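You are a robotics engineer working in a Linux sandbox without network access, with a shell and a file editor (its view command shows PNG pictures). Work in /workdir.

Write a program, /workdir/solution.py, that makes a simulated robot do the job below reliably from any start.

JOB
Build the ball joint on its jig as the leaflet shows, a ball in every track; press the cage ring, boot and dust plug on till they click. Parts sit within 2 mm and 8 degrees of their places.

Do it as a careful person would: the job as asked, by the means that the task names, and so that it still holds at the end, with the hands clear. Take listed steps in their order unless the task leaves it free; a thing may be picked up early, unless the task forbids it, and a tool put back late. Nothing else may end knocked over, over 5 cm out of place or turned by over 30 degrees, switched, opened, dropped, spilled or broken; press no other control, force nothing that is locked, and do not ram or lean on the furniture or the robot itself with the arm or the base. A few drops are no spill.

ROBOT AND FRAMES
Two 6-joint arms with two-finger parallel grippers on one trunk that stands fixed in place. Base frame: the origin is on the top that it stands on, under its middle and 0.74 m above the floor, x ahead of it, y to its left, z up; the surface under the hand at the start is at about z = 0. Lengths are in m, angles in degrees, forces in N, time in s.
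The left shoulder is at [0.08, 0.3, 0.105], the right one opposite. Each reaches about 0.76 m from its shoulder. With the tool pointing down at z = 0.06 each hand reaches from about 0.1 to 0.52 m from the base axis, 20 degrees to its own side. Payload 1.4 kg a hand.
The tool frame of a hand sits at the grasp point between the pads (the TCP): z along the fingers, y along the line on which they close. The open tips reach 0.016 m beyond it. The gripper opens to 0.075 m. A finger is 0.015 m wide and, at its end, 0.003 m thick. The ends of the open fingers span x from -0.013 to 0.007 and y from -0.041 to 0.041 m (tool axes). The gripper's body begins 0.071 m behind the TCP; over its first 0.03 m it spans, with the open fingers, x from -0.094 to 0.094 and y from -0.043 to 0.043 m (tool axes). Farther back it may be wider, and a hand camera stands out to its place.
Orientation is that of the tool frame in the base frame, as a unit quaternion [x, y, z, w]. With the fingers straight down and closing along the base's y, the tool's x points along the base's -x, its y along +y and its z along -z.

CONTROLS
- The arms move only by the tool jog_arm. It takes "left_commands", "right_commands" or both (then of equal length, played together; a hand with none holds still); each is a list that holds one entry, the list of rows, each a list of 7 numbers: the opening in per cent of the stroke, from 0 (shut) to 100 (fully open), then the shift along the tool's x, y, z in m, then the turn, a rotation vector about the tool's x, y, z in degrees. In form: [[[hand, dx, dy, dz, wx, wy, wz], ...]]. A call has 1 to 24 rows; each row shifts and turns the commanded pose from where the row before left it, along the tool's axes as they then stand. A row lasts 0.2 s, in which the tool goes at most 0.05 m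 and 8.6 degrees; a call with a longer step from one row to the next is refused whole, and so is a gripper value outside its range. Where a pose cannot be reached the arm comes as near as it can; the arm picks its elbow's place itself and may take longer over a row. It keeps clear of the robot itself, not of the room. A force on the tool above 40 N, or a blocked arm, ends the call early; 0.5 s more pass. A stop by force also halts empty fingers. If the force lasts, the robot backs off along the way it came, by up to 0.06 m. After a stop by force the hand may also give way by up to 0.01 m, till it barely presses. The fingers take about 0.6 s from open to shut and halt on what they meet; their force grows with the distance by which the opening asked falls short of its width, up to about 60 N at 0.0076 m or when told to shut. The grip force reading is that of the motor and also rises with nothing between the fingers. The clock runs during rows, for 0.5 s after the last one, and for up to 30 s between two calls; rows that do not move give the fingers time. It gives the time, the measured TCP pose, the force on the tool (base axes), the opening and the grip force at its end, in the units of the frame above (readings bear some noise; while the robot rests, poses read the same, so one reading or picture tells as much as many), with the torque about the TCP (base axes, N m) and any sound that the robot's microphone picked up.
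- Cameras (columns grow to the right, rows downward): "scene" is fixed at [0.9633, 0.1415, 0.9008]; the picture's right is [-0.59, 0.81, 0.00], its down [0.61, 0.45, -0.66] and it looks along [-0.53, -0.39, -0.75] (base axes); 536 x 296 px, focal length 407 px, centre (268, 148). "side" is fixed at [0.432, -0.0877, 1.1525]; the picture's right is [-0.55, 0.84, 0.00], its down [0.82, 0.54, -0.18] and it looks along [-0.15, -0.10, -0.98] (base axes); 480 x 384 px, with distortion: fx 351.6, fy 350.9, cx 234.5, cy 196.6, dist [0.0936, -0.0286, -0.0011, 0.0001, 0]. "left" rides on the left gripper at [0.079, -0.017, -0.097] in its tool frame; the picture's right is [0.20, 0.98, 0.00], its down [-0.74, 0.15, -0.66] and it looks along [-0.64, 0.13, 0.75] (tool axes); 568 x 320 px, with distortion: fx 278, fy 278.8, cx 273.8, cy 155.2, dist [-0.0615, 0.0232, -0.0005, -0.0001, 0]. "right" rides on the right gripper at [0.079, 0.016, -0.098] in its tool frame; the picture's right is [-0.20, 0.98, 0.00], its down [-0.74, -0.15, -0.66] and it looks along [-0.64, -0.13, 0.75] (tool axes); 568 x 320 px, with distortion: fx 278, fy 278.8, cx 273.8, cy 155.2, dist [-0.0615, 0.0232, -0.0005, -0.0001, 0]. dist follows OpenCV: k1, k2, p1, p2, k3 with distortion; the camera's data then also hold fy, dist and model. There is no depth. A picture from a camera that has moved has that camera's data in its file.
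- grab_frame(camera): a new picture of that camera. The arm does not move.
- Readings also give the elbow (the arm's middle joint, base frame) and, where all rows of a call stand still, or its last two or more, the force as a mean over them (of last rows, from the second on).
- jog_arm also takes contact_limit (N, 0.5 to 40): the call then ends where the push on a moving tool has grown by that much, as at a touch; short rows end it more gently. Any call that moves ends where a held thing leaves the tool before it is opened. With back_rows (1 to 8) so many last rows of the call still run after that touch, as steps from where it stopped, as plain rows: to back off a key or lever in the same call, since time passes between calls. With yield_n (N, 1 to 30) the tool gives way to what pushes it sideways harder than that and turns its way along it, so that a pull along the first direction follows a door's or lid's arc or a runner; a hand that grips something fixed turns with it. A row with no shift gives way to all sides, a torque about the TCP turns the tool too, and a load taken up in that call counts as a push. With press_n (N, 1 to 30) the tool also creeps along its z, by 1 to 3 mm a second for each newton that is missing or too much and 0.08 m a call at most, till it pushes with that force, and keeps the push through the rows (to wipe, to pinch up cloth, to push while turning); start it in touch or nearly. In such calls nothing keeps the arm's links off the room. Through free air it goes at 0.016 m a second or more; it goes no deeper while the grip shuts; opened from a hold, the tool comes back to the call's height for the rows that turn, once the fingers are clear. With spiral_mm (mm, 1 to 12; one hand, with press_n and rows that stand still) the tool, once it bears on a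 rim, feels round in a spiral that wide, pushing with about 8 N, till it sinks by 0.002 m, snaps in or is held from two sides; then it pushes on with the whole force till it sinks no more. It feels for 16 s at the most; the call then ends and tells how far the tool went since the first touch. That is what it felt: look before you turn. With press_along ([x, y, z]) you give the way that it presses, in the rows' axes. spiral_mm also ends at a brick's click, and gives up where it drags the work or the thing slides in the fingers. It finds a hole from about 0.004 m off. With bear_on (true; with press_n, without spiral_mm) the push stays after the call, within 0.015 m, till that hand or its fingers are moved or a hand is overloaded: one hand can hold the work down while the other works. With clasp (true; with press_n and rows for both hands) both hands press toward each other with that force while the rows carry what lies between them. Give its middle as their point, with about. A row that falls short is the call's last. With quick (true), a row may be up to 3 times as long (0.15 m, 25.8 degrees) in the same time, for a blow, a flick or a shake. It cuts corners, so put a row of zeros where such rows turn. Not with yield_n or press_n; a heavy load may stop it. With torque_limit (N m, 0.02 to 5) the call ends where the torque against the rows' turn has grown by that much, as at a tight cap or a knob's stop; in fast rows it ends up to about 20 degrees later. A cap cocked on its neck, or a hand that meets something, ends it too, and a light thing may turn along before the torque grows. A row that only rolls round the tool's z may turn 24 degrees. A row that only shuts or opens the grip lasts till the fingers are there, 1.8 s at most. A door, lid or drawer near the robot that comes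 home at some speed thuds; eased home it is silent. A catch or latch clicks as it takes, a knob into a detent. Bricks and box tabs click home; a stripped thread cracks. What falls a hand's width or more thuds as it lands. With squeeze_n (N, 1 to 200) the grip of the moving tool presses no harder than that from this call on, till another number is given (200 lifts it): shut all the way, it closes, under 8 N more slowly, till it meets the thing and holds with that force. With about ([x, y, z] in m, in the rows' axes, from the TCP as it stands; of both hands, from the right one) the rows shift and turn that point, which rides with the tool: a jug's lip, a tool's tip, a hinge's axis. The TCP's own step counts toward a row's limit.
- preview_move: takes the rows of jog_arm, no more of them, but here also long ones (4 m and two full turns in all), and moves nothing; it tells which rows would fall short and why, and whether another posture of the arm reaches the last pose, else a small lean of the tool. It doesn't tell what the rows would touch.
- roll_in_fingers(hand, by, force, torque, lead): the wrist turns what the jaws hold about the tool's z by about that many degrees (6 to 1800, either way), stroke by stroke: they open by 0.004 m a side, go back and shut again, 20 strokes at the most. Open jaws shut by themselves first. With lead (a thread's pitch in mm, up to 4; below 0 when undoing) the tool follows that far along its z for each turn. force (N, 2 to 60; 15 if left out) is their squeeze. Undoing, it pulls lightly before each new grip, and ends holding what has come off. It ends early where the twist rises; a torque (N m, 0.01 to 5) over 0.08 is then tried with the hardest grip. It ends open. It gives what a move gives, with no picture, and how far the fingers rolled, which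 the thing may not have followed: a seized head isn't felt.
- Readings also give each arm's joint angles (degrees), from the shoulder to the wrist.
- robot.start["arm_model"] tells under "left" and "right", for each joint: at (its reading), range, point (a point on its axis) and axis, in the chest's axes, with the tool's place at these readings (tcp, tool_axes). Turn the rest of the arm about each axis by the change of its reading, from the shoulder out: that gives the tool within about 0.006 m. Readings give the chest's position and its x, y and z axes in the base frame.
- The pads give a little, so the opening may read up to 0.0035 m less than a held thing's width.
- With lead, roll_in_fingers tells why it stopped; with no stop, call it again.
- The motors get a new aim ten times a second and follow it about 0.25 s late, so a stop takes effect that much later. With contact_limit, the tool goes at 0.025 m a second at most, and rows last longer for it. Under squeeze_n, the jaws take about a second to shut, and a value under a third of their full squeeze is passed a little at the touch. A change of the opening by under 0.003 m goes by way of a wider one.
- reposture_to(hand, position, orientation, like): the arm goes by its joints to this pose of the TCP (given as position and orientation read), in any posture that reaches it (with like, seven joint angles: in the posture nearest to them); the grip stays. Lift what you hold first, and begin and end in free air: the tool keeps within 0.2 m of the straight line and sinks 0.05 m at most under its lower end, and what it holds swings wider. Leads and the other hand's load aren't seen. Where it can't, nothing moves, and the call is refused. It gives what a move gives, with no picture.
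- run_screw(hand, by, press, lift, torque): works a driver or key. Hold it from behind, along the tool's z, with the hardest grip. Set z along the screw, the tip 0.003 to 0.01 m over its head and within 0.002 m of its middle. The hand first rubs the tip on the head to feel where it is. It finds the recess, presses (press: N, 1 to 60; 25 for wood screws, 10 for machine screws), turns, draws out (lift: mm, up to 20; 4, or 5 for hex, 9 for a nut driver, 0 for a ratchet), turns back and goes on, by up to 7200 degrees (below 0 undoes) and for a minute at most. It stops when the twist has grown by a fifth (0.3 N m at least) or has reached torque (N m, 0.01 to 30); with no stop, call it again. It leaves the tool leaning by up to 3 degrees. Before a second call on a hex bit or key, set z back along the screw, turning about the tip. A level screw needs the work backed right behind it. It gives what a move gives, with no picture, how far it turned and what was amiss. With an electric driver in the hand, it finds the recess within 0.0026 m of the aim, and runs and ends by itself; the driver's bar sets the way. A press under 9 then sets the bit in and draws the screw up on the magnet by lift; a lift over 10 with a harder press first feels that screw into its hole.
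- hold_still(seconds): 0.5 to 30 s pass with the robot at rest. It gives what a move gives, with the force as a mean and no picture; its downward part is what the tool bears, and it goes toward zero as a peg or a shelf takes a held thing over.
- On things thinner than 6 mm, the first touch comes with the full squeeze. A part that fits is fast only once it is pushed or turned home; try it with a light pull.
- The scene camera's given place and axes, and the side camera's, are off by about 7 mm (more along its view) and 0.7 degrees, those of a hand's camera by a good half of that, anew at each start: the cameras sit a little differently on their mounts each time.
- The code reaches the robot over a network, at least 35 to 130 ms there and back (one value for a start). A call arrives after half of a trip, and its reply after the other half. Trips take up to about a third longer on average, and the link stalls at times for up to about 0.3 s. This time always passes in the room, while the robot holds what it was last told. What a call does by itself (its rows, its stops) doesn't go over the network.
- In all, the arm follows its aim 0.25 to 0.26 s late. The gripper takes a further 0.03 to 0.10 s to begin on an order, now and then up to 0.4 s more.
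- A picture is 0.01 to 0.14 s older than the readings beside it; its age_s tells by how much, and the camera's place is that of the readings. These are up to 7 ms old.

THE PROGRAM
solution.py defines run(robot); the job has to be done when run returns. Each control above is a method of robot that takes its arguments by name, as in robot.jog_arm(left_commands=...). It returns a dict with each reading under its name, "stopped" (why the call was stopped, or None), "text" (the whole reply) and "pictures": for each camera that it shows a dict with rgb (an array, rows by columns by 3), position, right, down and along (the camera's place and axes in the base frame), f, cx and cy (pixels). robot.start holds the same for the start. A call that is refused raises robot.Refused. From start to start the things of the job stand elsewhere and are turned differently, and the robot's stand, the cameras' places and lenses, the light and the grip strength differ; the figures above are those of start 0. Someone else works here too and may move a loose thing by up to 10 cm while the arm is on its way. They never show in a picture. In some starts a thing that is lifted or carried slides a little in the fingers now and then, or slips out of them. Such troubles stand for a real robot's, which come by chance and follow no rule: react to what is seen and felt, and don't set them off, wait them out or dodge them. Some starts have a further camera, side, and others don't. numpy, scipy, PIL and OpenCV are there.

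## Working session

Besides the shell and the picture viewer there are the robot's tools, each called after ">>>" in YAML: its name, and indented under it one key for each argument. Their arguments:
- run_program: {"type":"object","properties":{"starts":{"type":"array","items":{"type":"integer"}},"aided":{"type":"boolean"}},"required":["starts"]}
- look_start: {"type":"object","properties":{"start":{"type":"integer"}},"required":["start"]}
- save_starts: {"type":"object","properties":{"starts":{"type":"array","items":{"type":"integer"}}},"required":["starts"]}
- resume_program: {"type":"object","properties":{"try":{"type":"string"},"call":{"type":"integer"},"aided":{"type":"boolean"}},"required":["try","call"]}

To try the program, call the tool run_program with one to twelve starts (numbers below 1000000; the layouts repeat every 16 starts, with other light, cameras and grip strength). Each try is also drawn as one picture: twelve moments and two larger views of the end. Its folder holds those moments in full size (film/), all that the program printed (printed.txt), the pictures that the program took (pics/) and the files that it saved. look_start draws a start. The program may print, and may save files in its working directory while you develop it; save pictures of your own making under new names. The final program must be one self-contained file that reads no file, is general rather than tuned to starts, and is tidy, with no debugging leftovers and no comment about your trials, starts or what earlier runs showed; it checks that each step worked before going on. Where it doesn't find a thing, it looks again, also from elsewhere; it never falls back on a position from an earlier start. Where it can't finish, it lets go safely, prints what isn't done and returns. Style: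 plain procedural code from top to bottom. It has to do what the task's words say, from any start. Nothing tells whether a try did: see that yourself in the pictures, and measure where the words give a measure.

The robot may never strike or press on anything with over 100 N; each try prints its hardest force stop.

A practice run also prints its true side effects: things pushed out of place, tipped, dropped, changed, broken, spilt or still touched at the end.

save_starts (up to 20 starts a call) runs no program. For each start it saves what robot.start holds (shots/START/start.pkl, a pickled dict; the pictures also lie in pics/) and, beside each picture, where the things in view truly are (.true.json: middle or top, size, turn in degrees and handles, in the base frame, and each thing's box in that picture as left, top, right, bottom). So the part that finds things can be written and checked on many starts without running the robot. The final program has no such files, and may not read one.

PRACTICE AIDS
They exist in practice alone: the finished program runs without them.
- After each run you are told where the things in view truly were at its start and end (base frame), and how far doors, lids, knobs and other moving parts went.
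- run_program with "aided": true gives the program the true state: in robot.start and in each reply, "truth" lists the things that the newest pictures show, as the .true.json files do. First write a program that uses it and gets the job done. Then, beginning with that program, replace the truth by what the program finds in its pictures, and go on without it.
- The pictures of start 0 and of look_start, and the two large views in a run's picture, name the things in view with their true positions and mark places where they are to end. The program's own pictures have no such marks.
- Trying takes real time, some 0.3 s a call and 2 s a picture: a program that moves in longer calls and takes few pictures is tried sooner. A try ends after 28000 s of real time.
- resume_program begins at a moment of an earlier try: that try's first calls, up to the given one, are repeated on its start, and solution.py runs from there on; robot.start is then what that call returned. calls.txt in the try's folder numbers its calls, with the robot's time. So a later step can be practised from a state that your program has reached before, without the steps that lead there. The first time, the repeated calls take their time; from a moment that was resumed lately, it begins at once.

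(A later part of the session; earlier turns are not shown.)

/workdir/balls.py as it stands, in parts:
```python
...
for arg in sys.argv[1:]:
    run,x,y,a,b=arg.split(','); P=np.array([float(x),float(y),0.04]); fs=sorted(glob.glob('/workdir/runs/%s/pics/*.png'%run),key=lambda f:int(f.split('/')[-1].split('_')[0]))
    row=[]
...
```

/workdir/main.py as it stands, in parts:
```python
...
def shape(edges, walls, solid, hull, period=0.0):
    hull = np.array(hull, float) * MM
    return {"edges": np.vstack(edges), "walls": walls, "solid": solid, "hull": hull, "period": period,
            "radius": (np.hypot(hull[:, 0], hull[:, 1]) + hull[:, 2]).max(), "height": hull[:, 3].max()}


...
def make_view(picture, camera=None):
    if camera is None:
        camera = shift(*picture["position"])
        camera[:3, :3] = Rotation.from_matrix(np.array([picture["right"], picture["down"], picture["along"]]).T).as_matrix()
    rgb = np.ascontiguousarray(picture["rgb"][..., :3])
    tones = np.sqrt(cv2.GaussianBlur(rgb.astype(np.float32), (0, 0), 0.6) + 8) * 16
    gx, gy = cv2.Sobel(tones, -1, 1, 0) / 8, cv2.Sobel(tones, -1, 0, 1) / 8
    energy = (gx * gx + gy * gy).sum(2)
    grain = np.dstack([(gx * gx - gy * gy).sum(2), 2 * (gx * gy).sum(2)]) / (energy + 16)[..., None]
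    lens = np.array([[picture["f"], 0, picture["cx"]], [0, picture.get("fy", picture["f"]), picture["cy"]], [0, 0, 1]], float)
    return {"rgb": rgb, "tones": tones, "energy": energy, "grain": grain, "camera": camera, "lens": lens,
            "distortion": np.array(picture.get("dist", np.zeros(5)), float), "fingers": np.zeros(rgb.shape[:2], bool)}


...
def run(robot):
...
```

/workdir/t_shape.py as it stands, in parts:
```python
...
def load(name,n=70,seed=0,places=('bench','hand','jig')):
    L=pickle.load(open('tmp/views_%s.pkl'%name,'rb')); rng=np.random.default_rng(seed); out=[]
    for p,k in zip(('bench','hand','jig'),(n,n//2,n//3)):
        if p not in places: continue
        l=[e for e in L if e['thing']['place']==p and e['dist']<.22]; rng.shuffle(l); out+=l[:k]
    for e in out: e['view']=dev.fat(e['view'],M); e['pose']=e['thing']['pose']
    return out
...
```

View /workdir/tmp/m1.png

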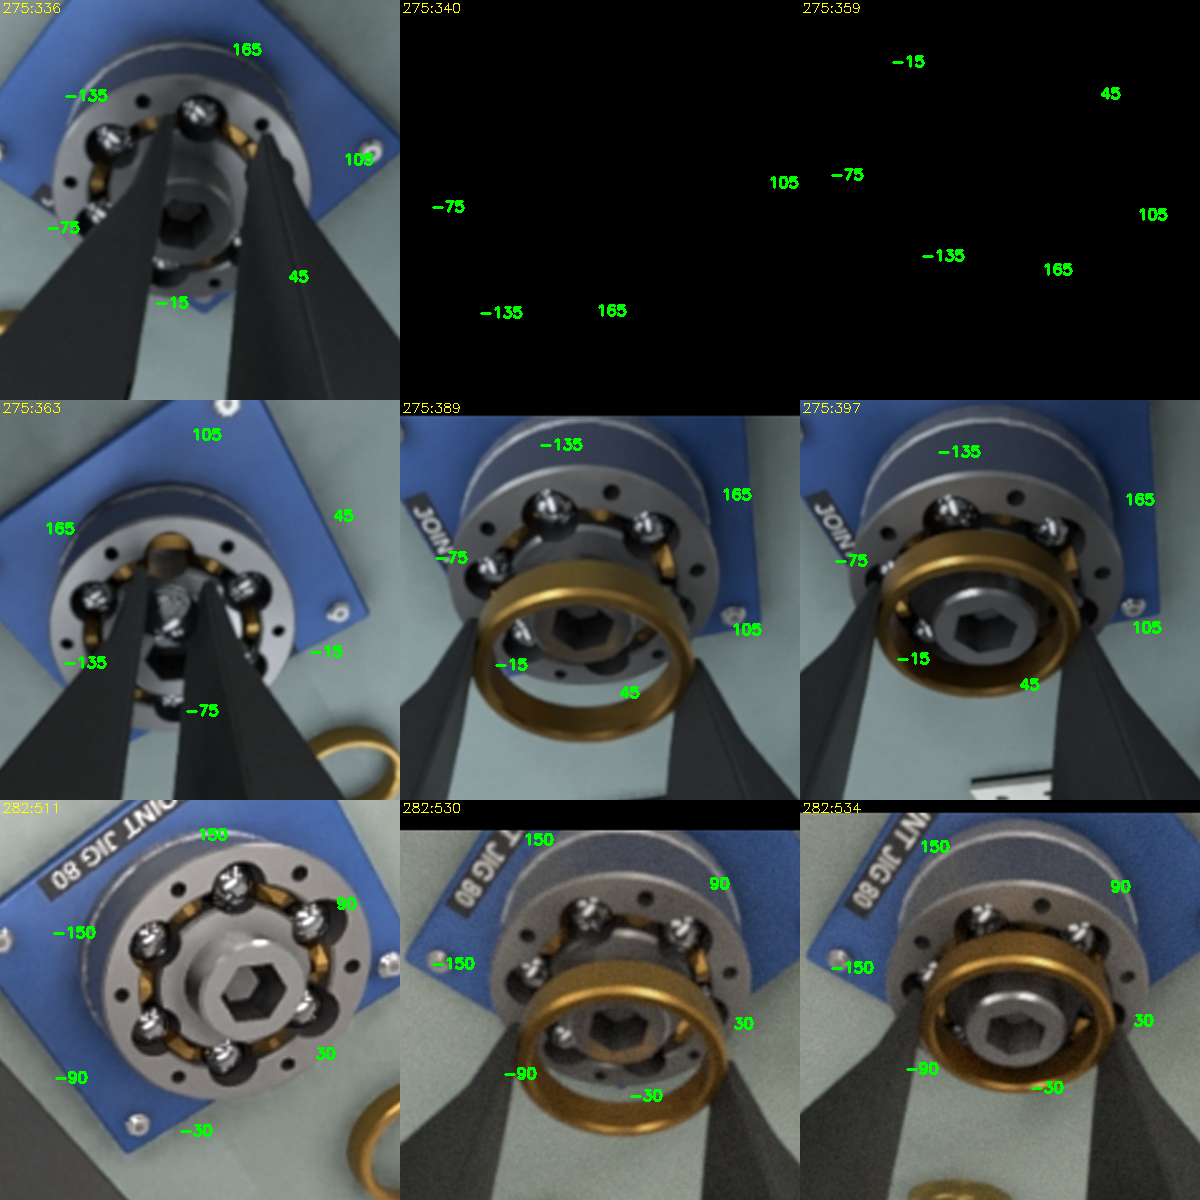

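>>> run_program:
  starts: [284,285,286,300,301,302,305,307,309,311,313,315]

```text
start 284: the program ran to its end; ended at 608 s after 507 calls; force stops 0; side effects: none; picture: runs/040_start284/film.png
truly, at the start (base frame, m): outer race middle [0.128, 0.127, 0.013], turned 28.0 degrees; ball cage middle [0.253, -0.059, 0.009], turned -137.0 degrees; inner race middle [0.256, 0.258, 0.017], turned -108.0 degrees; steel ball middle [0.484, -0.216, 0.008], turned -36.0 degrees; steel ball middle [0.124, -0.053, 0.018], turned -145.0 degrees; steel ball middle [0.319, -0.119, 0.008], turned 149.0 degrees; steel ball middle [0.379, -0.146, 0.008], turned 155.0 degrees; steel ball middle [0.429, -0.079, 0.008], turned -3.0 degrees; steel ball middle [0.434, 0.046, 0.008], turned 67.0 degrees; cage ring middle [0.366, -0.01, 0.006], turned -161.0 degrees; rubber boot middle [0.294, -0.207, 0.035], turned 172.0 degrees; dust plug middle [0.339, 0.171, 0.015], turned -106.0 degrees; stepped jaw middle [0.383, -0.319, 0.012], turned -87.0 degrees; stepped jaw middle [0.327, -0.319, 0.012], turned -96.0 degrees; stepped jaw middle [0.267, -0.319, 0.012], turned -86.0 degrees; leaflet middle [0.567, 0.117, 0.133], turned -88.0 degrees
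truly, at the end (base frame, m): outer race middle [0.283, 0.07, 0.033], turned 30.0 degrees; ball cage middle [0.283, 0.07, 0.034], turned -89.0 degrees; inner race middle [0.283, 0.07, 0.042], turned -150.0 degrees; steel ball middle [0.307, 0.084, 0.036], turned 15.0 degrees; steel ball middle [0.283, 0.042, 0.036], turned -109.0 degrees; steel ball middle [0.283, 0.097, 0.036], turned 102.0 degrees; steel ball middle [0.307, 0.056, 0.036], turned -70.0 degrees; steel ball middle [0.259, 0.056, 0.036], turned -163.0 degrees; steel ball middle [0.259, 0.084, 0.036], turned 177.0 degrees; cage ring middle [0.283, 0.07, 0.05], turned -85.0 degrees; rubber boot middle [0.283, 0.07, 0.074], turned -143.0 degrees; dust plug middle [0.283, 0.07, 0.113], turned -121.0 degrees; roller middle [0.128, 0.512, 0.016], turned -90.0 degrees; roller middle [0.128, 0.545, 0.016], turned -90.0 degrees; roller middle [0.128, 0.578, 0.016], turned -90.0 degrees; roller rest middle [0.128, 0.578, 0.01], turned -90.0 degrees
the ball joint is built

start 285: the program ran to its end; ended at 529 s after 480 calls; force stops 0; side effects: none; picture: runs/040_start285/film.png
truly, at the start (base frame, m): outer race middle [0.348, 0.329, 0.013], turned 178.0 degrees; ball cage middle [0.313, 0.472, 0.009], turned -137.0 degrees; inner race middle [0.252, 0.028, 0.017], turned -123.0 degrees; steel ball middle [0.103, 0.022, 0.008], turned -21.0 degrees; steel ball middle [0.154, -0.018, 0.008], turned -43.0 degrees; steel ball middle [0.07, -0.042, 0.008], turned 152.0 degrees; steel ball middle [0.451, -0.125, 0.008], turned -31.0 degrees; steel ball middle [0.344, -0.002, 0.008], turned -94.0 degrees; steel ball middle [0.335, 0.066, 0.008], turned -74.0 degrees; cage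 ring middle [0.225, 0.308, 0.006], turned 9.0 degrees; rubber boot middle [0.142, 0.14, 0.035], turned -8.0 degrees; dust plug middle [0.154, 0.354, 0.015], turned -115.0 degrees; stepped jaw middle [0.383, -0.219, 0.012], turned -87.0 degrees; stepped jaw middle [0.327, -0.219, 0.012], turned -96.0 degrees; stepped jaw middle [0.267, -0.219, 0.012], turned -86.0 degrees; leaflet middle [0.585, 0.177, 0.133], turned -80.0 degrees
truly, at the end (base frame, m): outer race middle [0.283, 0.17, 0.033], turned 150.0 degrees; ball cage middle [0.282, 0.17, 0.034], turned 150.0 degrees; inner race middle [0.283, 0.17, 0.042], turned -90.0 degrees; steel ball middle [0.307, 0.156, 0.036], turned 59.0 degrees; steel ball middle [0.283, 0.197, 0.036], turned -44.0 degrees; steel ball middle [0.283, 0.143, 0.036], turned 57.0 degrees; steel ball middle [0.307, 0.184, 0.036], turned 61.0 degrees; steel ball middle [0.259, 0.156, 0.036], turned -106.0 degrees; steel ball middle [0.259, 0.184, 0.036], turned 5.0 degrees; cage ring middle [0.282, 0.17, 0.05], turned -21.0 degrees; rubber boot middle [0.283, 0.17, 0.074], turned 8.0 degrees; dust plug middle [0.283, 0.17, 0.113], turned -101.0 degrees; roller middle [0.128, 0.612, 0.016], turned -90.0 degrees; roller middle [0.128, 0.645, 0.016], turned -90.0 degrees; thumb nut middle [0.253, 0.645, 0.007], turned -180.0 degrees; roller middle [0.128, 0.678, 0.016], turned -90.0 degrees
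trying again: the outer race is not where it was seen
trying again: the inner race is not where it was seen
trying again: the left arm fell short
trying again: the left arm fell short
the ball joint is built

start 286: the program ran to its end; ended at 653 s after 527 calls; force stops 0; side effects: none; picture: runs/040_start286/film.png
truly, at the start (base frame, m): outer race middle [0.005, -0.149, 0.013], turned 153.0 degrees; ball cage middle [0.104, 0.042, 0.009], turned 85.0 degrees; inner race middle [0.363, -0.116, 0.017], turned -62.0 degrees; steel ball middle [0.358, -0.547, 0.008], turned -139.0 degrees; steel ball middle [0.429, -0.347, 0.018], turned 22.0 degrees; steel ball middle [0.481, -0.233, 0.008], turned 175.0 degrees; steel ball middle [0.475, -0.286, 0.008], turned -48.0 degrees; cage ring middle [0.3, -0.044, 0.006], turned -129.0 degrees; rubber boot middle [0.174, -0.355, 0.035], turned -20.0 degrees; dust plug middle [0.351, -0.215, 0.015], turned 23.0 degrees; ball holder middle [0.373, -0.355, 0.005], turned -45.0 degrees; stepped jaw middle [0.527, -0.418, 0.012], turned -51.0 degrees; stepped jaw middle [0.485, -0.461, 0.012], turned -41.0 degrees; stepped jaw middle [0.567, -0.378, 0.012], turned -42.0 degrees; leaflet middle [0.559, -0.057, 0.133], turned -45.0 degrees
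truly, at the end (base frame, m): outer race middle [0.221, -0.175, 0.033], turned -45.0 degrees; ball cage middle [0.221, -0.175, 0.034], turned -165.0 degrees; inner race middle [0.221, -0.175, 0.042], turned -105.0 degrees; steel ball middle [0.195, -0.181, 0.036], turned -34.0 degrees; steel ball middle [0.248, -0.168, 0.036], turned -71.0 degrees; steel ball middle [0.214, -0.201, 0.036], turned 61.0 degrees; cage ring middle [0.221, -0.175, 0.05], turned -159.0 degrees; rubber boot middle [0.221, -0.175, 0.074], turned 101.0 degrees; dust plug middle [0.221, -0.175, 0.113], turned 37.0 degrees; ball holder middle [0.375, -0.354, 0.005], turned -45.0 degrees; leaflet middle [-0.179, 0.528, 0.133], turned -45.0 degrees; stepped jaw middle [0.485, -0.461, 0.012], turned -41.0 degrees; stepped jaw middle [0.527, -0.418, 0.012], turned -51.0 degrees; thumb nut middle [-0.136, 0.14, 0.007], turned -135.0 degrees; thumb nut middle [-0.185, 0.19, 0.007], turned -135.0 degrees
the ball joint is built

start 300: the program ran to its end; ended at 541 s after 468 calls; force stops 0; side effects: none; picture: runs/040_start300/film.png
truly, at the start (base frame, m): outer race middle [0.128, 0.127, 0.013], turned 28.0 degrees; ball cage middle [0.253, -0.059, 0.009], turned -137.0 degrees; inner race middle [0.256, 0.258, 0.017], turned -108.0 degrees; steel ball middle [0.484, -0.216, 0.008], turned -36.0 degrees; steel ball middle [0.124, -0.053, 0.018], turned -145.0 degrees; steel ball middle [0.319, -0.119, 0.008], turned 149.0 degrees; steel ball middle [0.379, -0.146, 0.008], turned 155.0 degrees; steel ball middle [0.429, -0.079, 0.008], turned -3.0 degrees; steel ball middle [0.434, 0.046, 0.008], turned 67.0 degrees; cage ring middle [0.366, -0.01, 0.006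], turned -161.0 degrees; rubber boot middle [0.294, -0.207, 0.035], turned 172.0 degrees; dust plug middle [0.339, 0.171, 0.015], turned -106.0 degrees; stepped jaw middle [0.383, -0.319, 0.012], turned -87.0 degrees; stepped jaw middle [0.327, -0.319, 0.012], turned -96.0 degrees; stepped jaw middle [0.267, -0.319, 0.012], turned -86.0 degrees; leaflet middle [0.567, 0.117, 0.133], turned -88.0 degrees
truly, at the end (base frame, m): outer race middle [0.283, 0.07, 0.033], turned 30.0 degrees; ball cage middle [0.283, 0.07, 0.034], turned -90.0 degrees; inner race middle [0.283, 0.07, 0.042], turned -150.0 degrees; steel ball middle [0.307, 0.056, 0.036], turned -99.0 degrees; steel ball middle [0.283, 0.097, 0.036], turned -120.0 degrees; steel ball middle [0.259, 0.056, 0.036], turned -140.0 degrees; steel ball middle [0.283, 0.042, 0.036], turned 164.0 degrees; steel ball middle [0.307, 0.084, 0.036], turned 8.0 degrees; steel ball middle [0.259, 0.083, 0.036], turned -165.0 degrees; cage ring middle [0.283, 0.07, 0.05], turned -84.0 degrees; rubber boot middle [0.283, 0.07, 0.074], turned -161.0 degrees; dust plug middle [0.283, 0.07, 0.113], turned -118.0 degrees; roller middle [0.128, 0.512, 0.016], turned -90.0 degrees; roller middle [0.128, 0.545, 0.016], turned -90.0 degrees; thumb nut middle [0.253, 0.545, 0.007], turned -180.0 degrees; roller middle [0.128, 0.578, 0.016], turned -90.0 degrees
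the ball joint is built

start 301: the program ran to its end; ended at 471 s after 449 calls; force stops 0; side effects: none; picture: runs/040_start301/film.png
truly, at the start (base frame, m): outer race middle [0.348, 0.329, 0.013], turned 178.0 degrees; ball cage middle [0.313, 0.472, 0.009], turned -137.0 degrees; inner race middle [0.252, 0.028, 0.017], turned -123.0 degrees; steel ball middle [0.103, 0.022, 0.008], turned -21.0 degrees; steel ball middle [0.154, -0.018, 0.008], turned -43.0 degrees; steel ball middle [0.07, -0.042, 0.008], turned 152.0 degrees; steel ball middle [0.451, -0.125, 0.008], turned -31.0 degrees; steel ball middle [0.344, -0.002, 0.008], turned -94.0 degrees; steel ball middle [0.335, 0.066, 0.008], turned -74.0 degrees; cage ring middle [0.225, 0.308, 0.006], turned 9.0 degrees; rubber boot middle [0.142, 0.14, 0.035], turned -8.0 degrees; dust plug middle [0.154, 0.354, 0.015], turned -115.0 degrees; stepped jaw middle [0.383, -0.219, 0.012], turned -87.0 degrees; stepped jaw middle [0.327, -0.219, 0.012], turned -96.0 degrees; stepped jaw middle [0.267, -0.219, 0.012], turned -86.0 degrees; leaflet middle [0.585, 0.177, 0.133], turned -80.0 degrees
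truly, at the end (base frame, m): outer race middle [0.283, 0.17, 0.033], turned 150.0 degrees; ball cage middle [0.283, 0.17, 0.034], turned 150.0 degrees; inner race middle [0.283, 0.17, 0.042], turned -90.0 degrees; steel ball middle [0.307, 0.157, 0.036], turned 37.0 degrees; steel ball middle [0.259, 0.156, 0.036], turned 71.0 degrees; steel ball middle [0.283, 0.143, 0.036], turned 45.0 degrees; steel ball middle [0.307, 0.184, 0.036], turned 46.0 degrees; steel ball middle [0.283, 0.198, 0.036], turned -148.0 degrees; steel ball middle [0.259, 0.183, 0.036], turned -39.0 degrees; cage ring middle [0.283, 0.17, 0.05], turned -20.0 degrees; rubber boot middle [0.283, 0.17, 0.074], turned 7.0 degrees; dust plug middle [0.283, 0.17, 0.113], turned 136.0 degrees; thumb nut middle [0.253, 0.645, 0.007], turned -180.0 degrees; roller middle [0.128, 0.678, 0.016], turned -90.0 degrees; roller rest middle [0.128, 0.678, 0.01], turned -90.0 degrees; setting ring middle [0.266, -0.67, 0.013], turned 180.0 degrees
the ball joint is built

start 302: the program ran to its end; ended at 577 s after 505 calls; force stops 0; side effects: none; picture: runs/040_start302/film.png
truly, at the start (base frame, m): outer race middle [0.005, -0.149, 0.013], turned 153.0 degrees; ball cage middle [0.104, 0.042, 0.009], turned 85.0 degrees; inner race middle [0.363, -0.116, 0.017], turned -62.0 degrees; steel ball middle [0.262, -0.277, 0.008], turned -79.0 degrees; steel ball middle [0.358, -0.547, 0.008], turned -139.0 degrees; steel ball middle [0.429, -0.347, 0.018], turned 22.0 degrees; steel ball middle [0.191, -0.214, 0.018], turned 13.0 degrees; steel ball middle [0.481, -0.233, 0.008], turned 175.0 degrees; steel ball middle [0.475, -0.286, 0.008], turned -48.0 degrees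; cage ring middle [0.3, -0.044, 0.006], turned -129.0 degrees; rubber boot middle [0.174, -0.355, 0.035], turned -20.0 degrees; dust plug middle [0.351, -0.215, 0.015], turned 23.0 degrees; ball holder middle [0.373, -0.355, 0.005], turned -45.0 degrees; stepped jaw middle [0.527, -0.418, 0.012], turned -51.0 degrees; stepped jaw middle [0.485, -0.461, 0.012], turned -41.0 degrees; stepped jaw middle [0.567, -0.378, 0.012], turned -42.0 degrees
truly, at the end (base frame, m): outer race middle [0.221, -0.174, 0.033], turned -45.0 degrees; ball cage middle [0.221, -0.174, 0.034], turned -163.0 degrees; inner race middle [0.221, -0.175, 0.042], turned -106.0 degrees; steel ball middle [0.195, -0.182, 0.036], turned -52.0 degrees; steel ball middle [0.248, -0.167, 0.035], turned -58.0 degrees; steel ball middle [0.214, -0.201, 0.036], turned 18.0 degrees; steel ball middle [0.202, -0.155, 0.036], turned 169.0 degrees; steel ball middle [0.241, -0.194, 0.036], turned 85.0 degrees; cage ring middle [0.221, -0.174, 0.05], turned -174.0 degrees; rubber boot middle [0.221, -0.174, 0.074], turned 100.0 degrees; dust plug middle [0.221, -0.174, 0.113], turned 38.0 degrees; ball holder middle [0.373, -0.355, 0.005], turned -45.0 degrees; leaflet middle [-0.179, 0.528, 0.133], turned -45.0 degrees; stepped jaw middle [0.485, -0.461, 0.012], turned -41.0 degrees; stepped jaw middle [0.527, -0.418, 0.012], turned -51.0 degrees; thumb nut middle [-0.136, 0.14, 0.007], turned -135.0 degrees
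trying again: the ball is not where it was seen
trying again: the ball is not where it was seen
the ball joint is built

start 305: the program ran to its end; ended at 503 s after 482 calls; force stops 0; side effects: none; picture: runs/040_start305/film.png
truly, at the start (base frame, m): outer race middle [0.197, -0.002, 0.013], turned 140.0 degrees; ball cage middle [0.339, -0.053, 0.009], turned -164.0 degrees; inner race middle [0.441, -0.232, 0.017], turned -17.0 degrees; steel ball middle [0.44, -0.448, 0.008], turned 44.0 degrees; steel ball middle [0.369, -0.268, 0.008], turned -80.0 degrees; steel ball middle [0.35, -0.487, 0.008], turned -80.0 degrees; steel ball middle [0.393, -0.138, 0.008], turned 104.0 degrees; steel ball middle [0.194, -0.212, 0.008], turned -97.0 degrees; cage ring middle [0.469, -0.124, 0.006], turned -161.0 degrees; rubber boot middle [0.578, -0.293, 0.035], turned 130.0 degrees; dust plug middle [0.142, 0.058, 0.015], turned 128.0 degrees; ball holder middle [0.444, -0.355, 0.005], turned -45.0 degrees; stepped jaw middle [0.556, -0.461, 0.012], turned -41.0 degrees; stepped jaw middle [0.598, -0.418, 0.012], turned -51.0 degrees; stepped jaw middle [0.638, -0.378, 0.012], turned -42.0 degrees; leaflet middle [0.538, 0.02, 0.133], turned -45.0 degrees
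truly, at the end (base frame, m): outer race middle [0.292, -0.175, 0.033], turned 135.0 degrees; ball cage middle [0.292, -0.175, 0.034], turned -105.0 degrees; inner race middle [0.292, -0.175, 0.042], turned 15.0 degrees; steel ball middle [0.319, -0.168, 0.036], turned 116.0 degrees; steel ball middle [0.273, -0.155, 0.036], turned -130.0 degrees; steel ball middle [0.299, -0.148, 0.035], turned 23.0 degrees; steel ball middle [0.312, -0.194, 0.036], turned 11.0 degrees; steel ball middle [0.265, -0.182, 0.036], turned -176.0 degrees; cage ring middle [0.292, -0.175, 0.05], turned -137.0 degrees; rubber boot middle [0.292, -0.175, 0.074], turned 161.0 degrees; dust plug middle [0.292, -0.175, 0.113], turned 52.0 degrees; ball holder middle [0.444, -0.355, 0.005], turned -45.0 degrees; leaflet middle [0.538, 0.02, 0.133], turned -45.0 degrees; stepped jaw middle [0.556, -0.461, 0.012], turned -41.0 degrees; stepped jaw middle [0.598, -0.418, 0.012], turned -51.0 degrees
the ball joint is built

start 307: the program ran to its end; ended at 621 s after 546 calls; force stops 0; side effects: none; picture: runs/040_start307/film.png
truly, at the start (base frame, m): outer race middle [0.121, 0.047, 0.013], turned 48.0 degrees; ball cage middle [-0.064, 0.092, 0.009], turned -119.0 degrees; inner race middle [0.051, 0.144, 0.017], turned -156.0 degrees; steel ball middle [0.493, 0.284, 0.008], turned 49.0 degrees; steel ball middle [0.187, 0.352, 0.008], turned 60.0 degrees; steel ball middle [0.433, 0.264, 0.008], turned 171.0 degrees; steel ball middle [0.269, 0.28, 0.008], turned 63.0 degrees; steel ball middle [0.491, 0.385, 0.008], turned -134.0 degrees; steel ball middle [0.334, 0.2, 0.008], turned 139.0 degrees; cage ring middle [0.284, 0.138, 0.006], turned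 -86.0 degrees; rubber boot middle [0.224, 0.442, 0.035], turned -84.0 degrees; dust plug middle [0.119, 0.389, 0.015], turned -60.0 degrees; ball holder middle [0.355, 0.373, 0.005], turned 45.0 degrees; stepped jaw middle [0.461, 0.485, 0.012], turned 49.0 degrees; stepped jaw middle [0.418, 0.527, 0.012], turned 39.0 degrees; stepped jaw middle [0.378, 0.567, 0.012], turned 48.0 degrees
truly, at the end (base frame, m): outer race middle [0.175, 0.221, 0.033], turned -75.0 degrees; ball cage middle [0.175, 0.221, 0.034], turned 106.0 degrees; inner race middle [0.175, 0.221, 0.042], turned -74.0 degrees; steel ball middle [0.148, 0.228, 0.036], turned 39.0 degrees; steel ball middle [0.194, 0.241, 0.036], turned 113.0 degrees; steel ball middle [0.168, 0.248, 0.036], turned 120.0 degrees; steel ball middle [0.182, 0.195, 0.036], turned 106.0 degrees; cage ring middle [0.175, 0.221, 0.05], turned -39.0 degrees; rubber boot middle [0.175, 0.221, 0.074], turned -128.0 degrees; dust plug middle [0.174, 0.222, 0.114], turned -151.0 degrees; leaflet middle [0.014, 0.514, 0.133], turned 50.0 degrees; ball holder middle [0.355, 0.373, 0.005], turned 45.0 degrees; stepped jaw middle [0.378, 0.567, 0.012], turned 48.0 degrees; stepped jaw middle [0.418, 0.527, 0.012], turned 39.0 degrees; stepped jaw middle [0.461, 0.485, 0.012], turned 49.0 degrees; roller middle [-0.028, -0.201, 0.016], turned 45.0 degrees
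trying again: the left arm fell short
the ball joint is built

start 309: the program ran to its end; ended at 449 s after 434 calls; force stops 0; side effects: none; picture: runs/040_start309/film.png
truly, at the start (base frame, m): outer race middle [0.397, 0.558, 0.013], turned -77.0 degrees; ball cage middle [0.188, 0.124, 0.009], turned 29.0 degrees; inner race middle [0.288, 0.402, 0.017], turned 172.0 degrees; steel ball middle [0.08, 0.111, 0.008], turned -24.0 degrees; steel ball middle [0.371, 0.116, 0.008], turned 30.0 degrees; steel ball middle [0.387, 0.231, 0.008], turned 133.0 degrees; steel ball middle [0.109, 0.022, 0.008], turned 80.0 degrees; cage ring middle [0.404, 0.302, 0.006], turned -19.0 degrees; rubber boot middle [0.415, 0.021, 0.035], turned 118.0 degrees; dust plug middle [0.201, 0.228, 0.015], turned 42.0 degrees; stepped jaw middle [0.383, -0.119, 0.012], turned -87.0 degrees; stepped jaw middle [0.327, -0.119, 0.012], turned -96.0 degrees; leaflet middle [0.617, -0.4, 0.133], turned -90.0 degrees; leaflet middle [0.612, 0.18, 0.133], turned -92.0 degrees; stepped jaw middle [0.267, -0.119, 0.012], turned -86.0 degrees; probe cradle middle [0.408, -0.552, 0.018], turned -87.0 degrees
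truly, at the end (base frame, m): outer race middle [0.283, 0.27, 0.033], turned -90.0 degrees; ball cage middle [0.283, 0.27, 0.034], turned 30.0 degrees; inner race middle [0.283, 0.27, 0.042], turned 150.0 degrees; steel ball middle [0.307, 0.284, 0.036], turned 141.0 degrees; steel ball middle [0.307, 0.256, 0.036], turned 79.0 degrees; cage ring middle [0.283, 0.27, 0.05], turned -19.0 degrees; rubber boot middle [0.283, 0.27, 0.074], turned 163.0 degrees; dust plug middle [0.283, 0.27, 0.113], turned 102.0 degrees; stepped jaw middle [0.383, -0.119, 0.012], turned -87.0 degrees; stepped jaw middle [0.327, -0.119, 0.012], turned -96.0 degrees; leaflet middle [0.617, -0.4, 0.133], turned -90.0 degrees; stepped jaw middle [0.267, -0.119, 0.012], turned -86.0 degrees; probe cradle middle [0.408, -0.552, 0.018], turned -87.0 degrees; probe cradle middle [0.353, -0.552, 0.018], turned -95.0 degrees; roller middle [0.128, 0.712, 0.016], turned -90.0 degrees; setting ring middle [0.266, -0.57, 0.013], turned 180.0 degrees
the ball joint is built

start 311: the program ran to its end; ended at 527 s after 493 calls; force stops 0; side effects: none; picture: runs/040_start311/film.png
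truly, at the start (base frame, m): outer race middle [0.258, 0.452, 0.013], turned -5.0 degrees; ball cage middle [0.38, 0.516, 0.009], turned -9.0 degrees; inner race middle [0.404, 0.344, 0.017], turned 54.0 degrees; steel ball middle [0.449, 0.264, 0.008], turned -4.0 degrees; steel ball middle [0.418, 0.208, 0.008], turned 44.0 degrees; steel ball middle [0.138, 0.19, 0.008], turned -116.0 degrees; steel ball middle [0.191, 0.128, 0.008], turned -89.0 degrees; steel ball middle [0.257, 0.369, 0.008], turned 18.0 degrees; steel ball middle [0.146, -0.018, 0.008], turned 13.0 degrees; cage ring middle [0.13, 0.103, 0.006], turned 173.0 degrees; rubber boot middle [0.411, 0.018, 0.035], turned 155.0 degrees; dust plug middle [0.165, 0.242, 0.015], turned -37.0 degrees; stepped jaw middle [0.383, -0.119, 0.012], turned -87.0 degrees; stepped jaw middle [0.327, -0.119, 0.012], turned -96.0 degrees; leaflet middle [0.617, -0.4, 0.133], turned -90.0 degrees; leaflet middle [0.596, 0.145, 0.133], turned -93.0 degrees
truly, at the end (base frame, m): outer race middle [0.283, 0.27, 0.033], turned -30.0 degrees; inner race middle [0.283, 0.27, 0.042], turned 30.0 degrees; steel ball middle [0.284, 0.243, 0.036], turned -169.0 degrees; steel ball middle [0.283, 0.298, 0.036], turned 61.0 degrees; steel ball middle [0.26, 0.284, 0.036], turned -21.0 degrees; steel ball middle [0.307, 0.257, 0.036], turned -113.0 degrees; steel ball middle [0.259, 0.257, 0.036], turned -25.0 degrees; steel ball middle [0.307, 0.283, 0.036], turned 50.0 degrees; cage ring middle [0.283, 0.27, 0.05], turned -127.0 degrees; rubber boot middle [0.283, 0.27, 0.074], turned -175.0 degrees; dust plug middle [0.283, 0.27, 0.113], turned -69.0 degrees; stepped jaw middle [0.383, -0.119, 0.012], turned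 -87.0 degrees; stepped jaw middle [0.327, -0.119, 0.012], turned -96.0 degrees; leaflet middle [0.617, -0.4, 0.133], turned -90.0 degrees; stepped jaw middle [0.267, -0.119, 0.012], turned -86.0 degrees; roller middle [0.128, 0.712, 0.016], turned -90.0 degrees
trying again: the ball cage does not go in
the ball joint is built

start 313: the program ran to its end; ended at 462 s after 466 calls; force stops 0; side effects: none; picture: runs/040_start313/film.png
truly, at the start (base frame, m): outer race middle [0.353, 0.367, 0.013], turned 141.0 degrees; ball cage middle [0.211, 0.038, 0.009], turned 168.0 degrees; inner race middle [0.165, 0.448, 0.017], turned -77.0 degrees; steel ball middle [0.133, 0.03, 0.008], turned 136.0 degrees; steel ball middle [0.322, 0.036, 0.008], turned 42.0 degrees; steel ball middle [0.233, 0.282, 0.008], turned 93.0 degrees; steel ball middle [0.183, -0.106, 0.008], turned 89.0 degrees; steel ball middle [0.45, 0.237, 0.008], turned 177.0 degrees; steel ball middle [0.178, 0.16, 0.008], turned 72.0 degrees; cage ring middle [0.377, 0.204, 0.006], turned -33.0 degrees; rubber boot middle [0.456, 0.011, 0.035], turned -78.0 degrees; dust plug middle [0.155, 0.209, 0.015], turned -74.0 degrees; stepped jaw middle [0.383, -0.219, 0.012], turned -87.0 degrees; stepped jaw middle [0.327, -0.219, 0.012], turned -96.0 degrees; stepped jaw middle [0.267, -0.219, 0.012], turned -86.0 degrees; leaflet middle [0.629, 0.141, 0.133], turned -91.0 degrees
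truly, at the end (base frame, m): outer race middle [0.283, 0.17, 0.033], turned 90.0 degrees; ball cage middle [0.283, 0.17, 0.034], turned 151.0 degrees; inner race middle [0.283, 0.17, 0.042], turned 150.0 degrees; steel ball middle [0.307, 0.184, 0.036], turned 76.0 degrees; steel ball middle [0.26, 0.156, 0.036], turned 121.0 degrees; steel ball middle [0.283, 0.198, 0.036], turned -12.0 degrees; steel ball middle [0.284, 0.143, 0.036], turned 126.0 degrees; steel ball middle [0.307, 0.156, 0.036], turned 107.0 degrees; steel ball middle [0.259, 0.183, 0.036], turned 112.0 degrees; cage ring middle [0.283, 0.17, 0.05], turned -94.0 degrees; rubber boot middle [0.283, 0.17, 0.074], turned -78.0 degrees; dust plug middle [0.283, 0.17, 0.113], turned -104.0 degrees; roller middle [0.128, 0.612, 0.016], turned -90.0 degrees; roller middle [0.128, 0.645, 0.016], turned -90.0 degrees; thumb nut middle [0.253, 0.645, 0.007], turned -180.0 degrees; roller middle [0.128, 0.678, 0.016], turned -90.0 degrees
the ball joint is built

start 315: the program ran to its end; ended at 652 s after 585 calls; force stops 0; side effects: none; picture: runs/040_start315/film.png
truly, at the start (base frame, m): outer race middle [0.158, 0.056, 0.013], turned 74.0 degrees; ball cage middle [0.279, 0.314, 0.009], turned 109.0 degrees; inner race middle [0.372, 0.298, 0.017], turned 114.0 degrees; steel ball middle [0.33, 0.205, 0.018], turned -7.0 degrees; steel ball middle [0.239, 0.055, 0.008], turned 79.0 degrees; steel ball middle [0.317, 0.132, 0.018], turned -83.0 degrees; steel ball middle [0.139, 0.191, 0.008], turned 7.0 degrees; steel ball middle [0.087, -0.124, 0.008], turned -41.0 degrees; steel ball middle [0.387, 0.014, 0.008], turned 151.0 degrees; cage ring middle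 [0.323, 0.057, 0.006], turned -65.0 degrees; rubber boot middle [0.492, -0.11, 0.035], turned -136.0 degrees; dust plug middle [0.412, 0.123, 0.015], turned -125.0 degrees; stepped jaw middle [0.383, -0.219, 0.012], turned -87.0 degrees; stepped jaw middle [0.327, -0.219, 0.012], turned -96.0 degrees; stepped jaw middle [0.267, -0.219, 0.012], turned -86.0 degrees; leaflet middle [0.593, 0.195, 0.133], turned -101.0 degrees
truly, at the end (base frame, m): outer race middle [0.283, 0.17, 0.033], turned 90.0 degrees; ball cage middle [0.283, 0.17, 0.034], turned 90.0 degrees; inner race middle [0.283, 0.17, 0.042], turned 150.0 degrees; steel ball middle [0.283, 0.142, 0.036], turned -158.0 degrees; steel ball middle [0.259, 0.184, 0.036], turned 131.0 degrees; steel ball middle [0.307, 0.184, 0.036], turned -176.0 degrees; steel ball middle [0.283, 0.197, 0.036], turned -72.0 degrees; steel ball middle [0.307, 0.156, 0.036], turned 16.0 degrees; steel ball middle [0.259, 0.156, 0.036], turned -119.0 degrees; cage ring middle [0.283, 0.17, 0.05], turned -6.0 degrees; rubber boot middle [0.283, 0.17, 0.074], turned -94.0 degrees; dust plug middle [0.283, 0.17, 0.113], turned -63.0 degrees; roller middle [0.128, 0.612, 0.016], turned -90.0 degrees; roller middle [0.128, 0.645, 0.016], turned -90.0 degrees; thumb nut middle [0.253, 0.645, 0.007], turned -180.0 degrees; roller middle [0.128, 0.678, 0.016], turned -90.0 degrees
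the ball joint is built
```

```bash
cd /workdir; tail -120 runs/040_start286/calls.txt | cut -c1-200 | head -40; grep -c . runs/040_start286/calls.txt; grep -n -i "snap\|click" runs/040_start286/calls.txt | head
```

```text
408 529.2 s jog_arm
409 530.2 s jog_arm
410 530.4 s grab_frame
411 531.4 s jog_arm
412 532.2 s jog_arm
413 533.2 s jog_arm
414 535.7 s jog_arm
415 537.4 s jog_arm
416 537.5 s grab_frame
417 539.5 s jog_arm
418 539.8 s preview_move
419 540.6 s jog_arm
420 546.1 s jog_arm
421 546.2 s grab_frame
422 547.2 s jog_arm
423 548.6 s jog_arm
424 549.4 s jog_arm
425 550.2 s jog_arm
426 551.2 s jog_arm
427 551.4 s grab_frame
428 552.4 s jog_arm
429 553.2 s jog_arm
430 554.2 s jog_arm
431 555.9 s jog_arm
432 556.1 s grab_frame
433 557.8 s jog_arm
434 557.9 s preview_move
435 559.7 s jog_arm
436 559.9 s grab_frame
437 561.5 s jog_arm
438 561.6 s grab_frame
439 563.3 s jog_arm
440 563.4 s grab_frame
441 565.4 s jog_arm
442 567.0 s jog_arm
443 567.1 s grab_frame
444 569.0 s jog_arm
445 569.1 s preview_move
446 571.6 s jog_arm
447 571.7 s grab_frame
527
```

```bash
cd /workdir; cat > count.py <<'E'
"""count.py RUN_start,x,y ...: the pictures of the jig just before the cage ring comes (last 6 with the jig well in frame)"""
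import sys,glob,json,cv2,numpy as np
rows=[]
for arg in sys.argv[1:]:
    run,x,y,*rest=arg.split(','); P=np.array([float(x),float(y),0.04])
    fs=sorted(glob.glob('/workdir/runs/%s/pics/*.png'%run),key=lambda f:int(f.split('/')[-1].split('_')[0]))
    n=int(fs[-1].split('/')[-1].split('_')[0]); last=int(rest[0]) if rest else n-75
    row=[]
    for f in fs:
        i=int(f.split('/')[-1].split('_')[0])
        if i>last: break
        c=json.load(open(f[:-3]+'json')); c=c.get('camera',c) if isinstance(c.get('camera'),dict) else c
        d=P-np.array(c['position']); z=d@c['along']
        if z<0.05 or z>0.3: continue
        u,v=c['cx']+c['f']*(d@c['right'])/z,c['cy']+c['f']*(d@c['down'])/z; r=c['f']*0.058/z
        im=cv2.imread(f)
        if not(r*.2<u<im.shape[1]-r*.2 and r*.2<v<im.shape[0]-r*.2): continue
        t=cv2.warpAffine(im,np.float32([[120/r,0,120-u*120/r],[0,120/r,120-v*120/r]]),(240,240),flags=cv2.INTER_CUBIC)
        cv2.putText(t,run[-3:]+':%d'%i,(2,12),0,.45,(0,255,255),1); row.append(t)
    row=row[-6:]
    while len(row)<6: row.append(np.zeros((240,240,3),np.uint8))
    rows.append(np.hstack(row))
cv2.imwrite('/workdir/tmp/m1.png',np.vstack(rows))
E
python3 count.py 040_start286,0.221,-0.175 040_start302,0.221,-0.175 040_start305,0.292,-0.175 040_start307,0.175,0.221 040_start309,0.283,0.27
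```

```text
(no output)
```

View /workdir/tmp/m1.png

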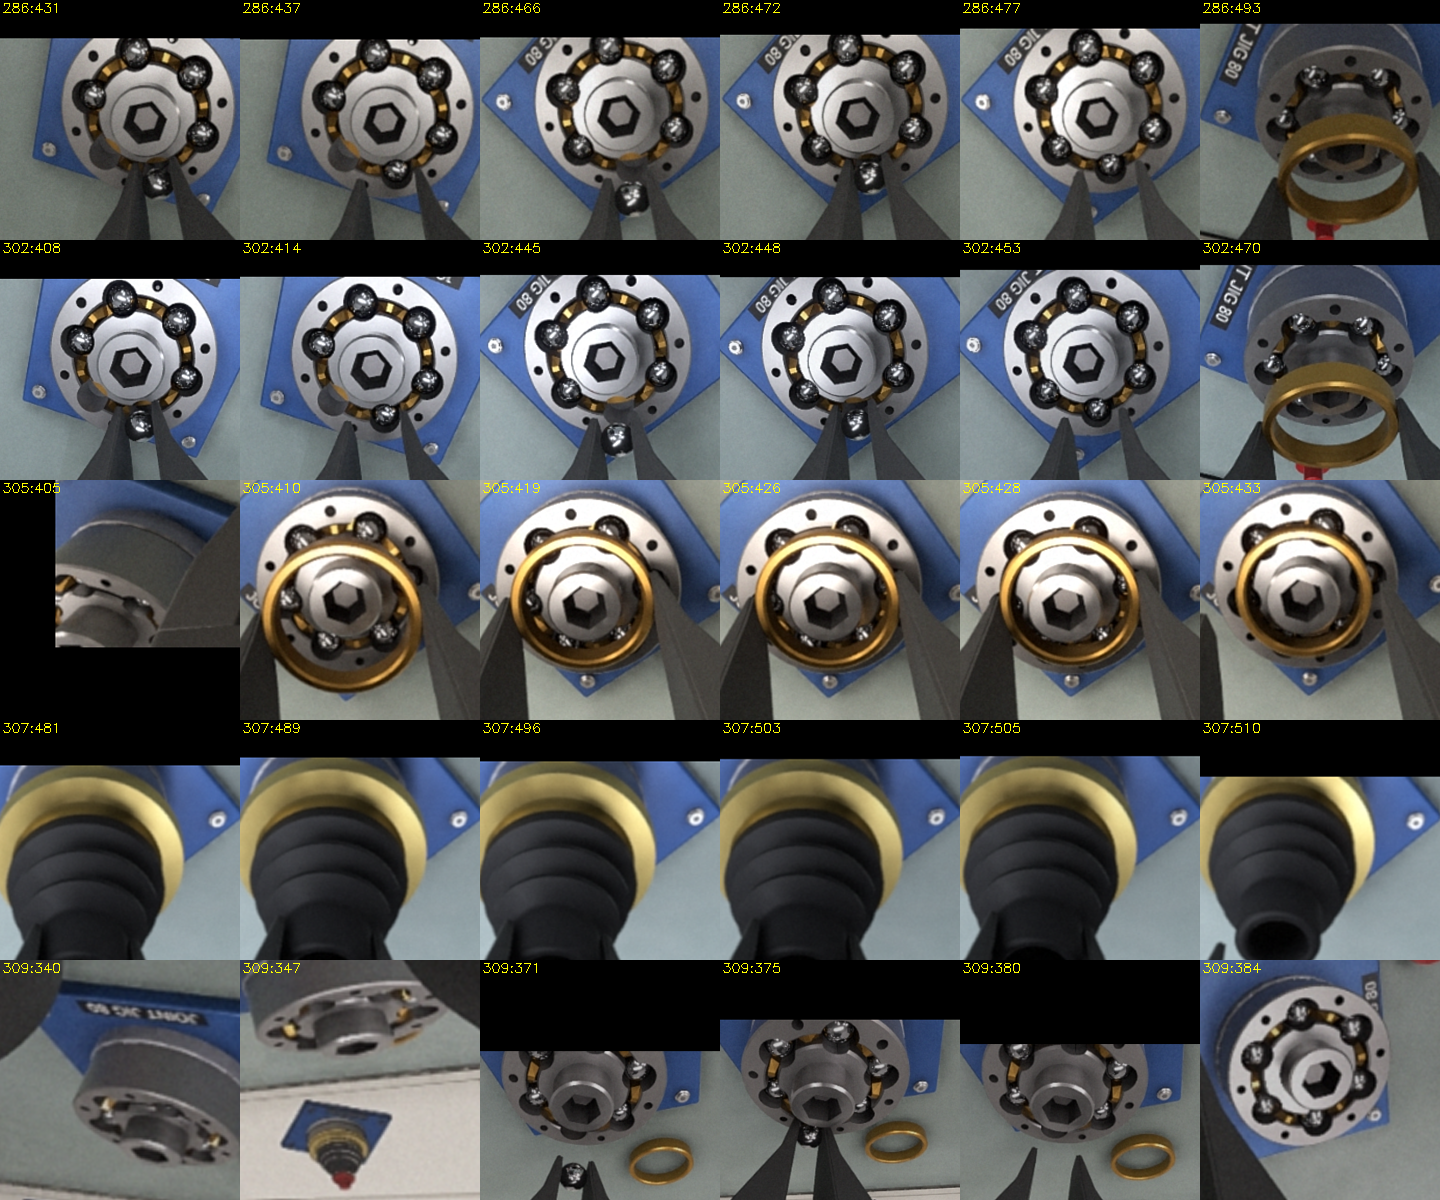

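```bash
cd /workdir; python3 count.py 040_start307,0.175,0.221,410 040_start307,0.175,0.221,450 040_start305,0.292,-0.175,400
```

```text
(no output)
```

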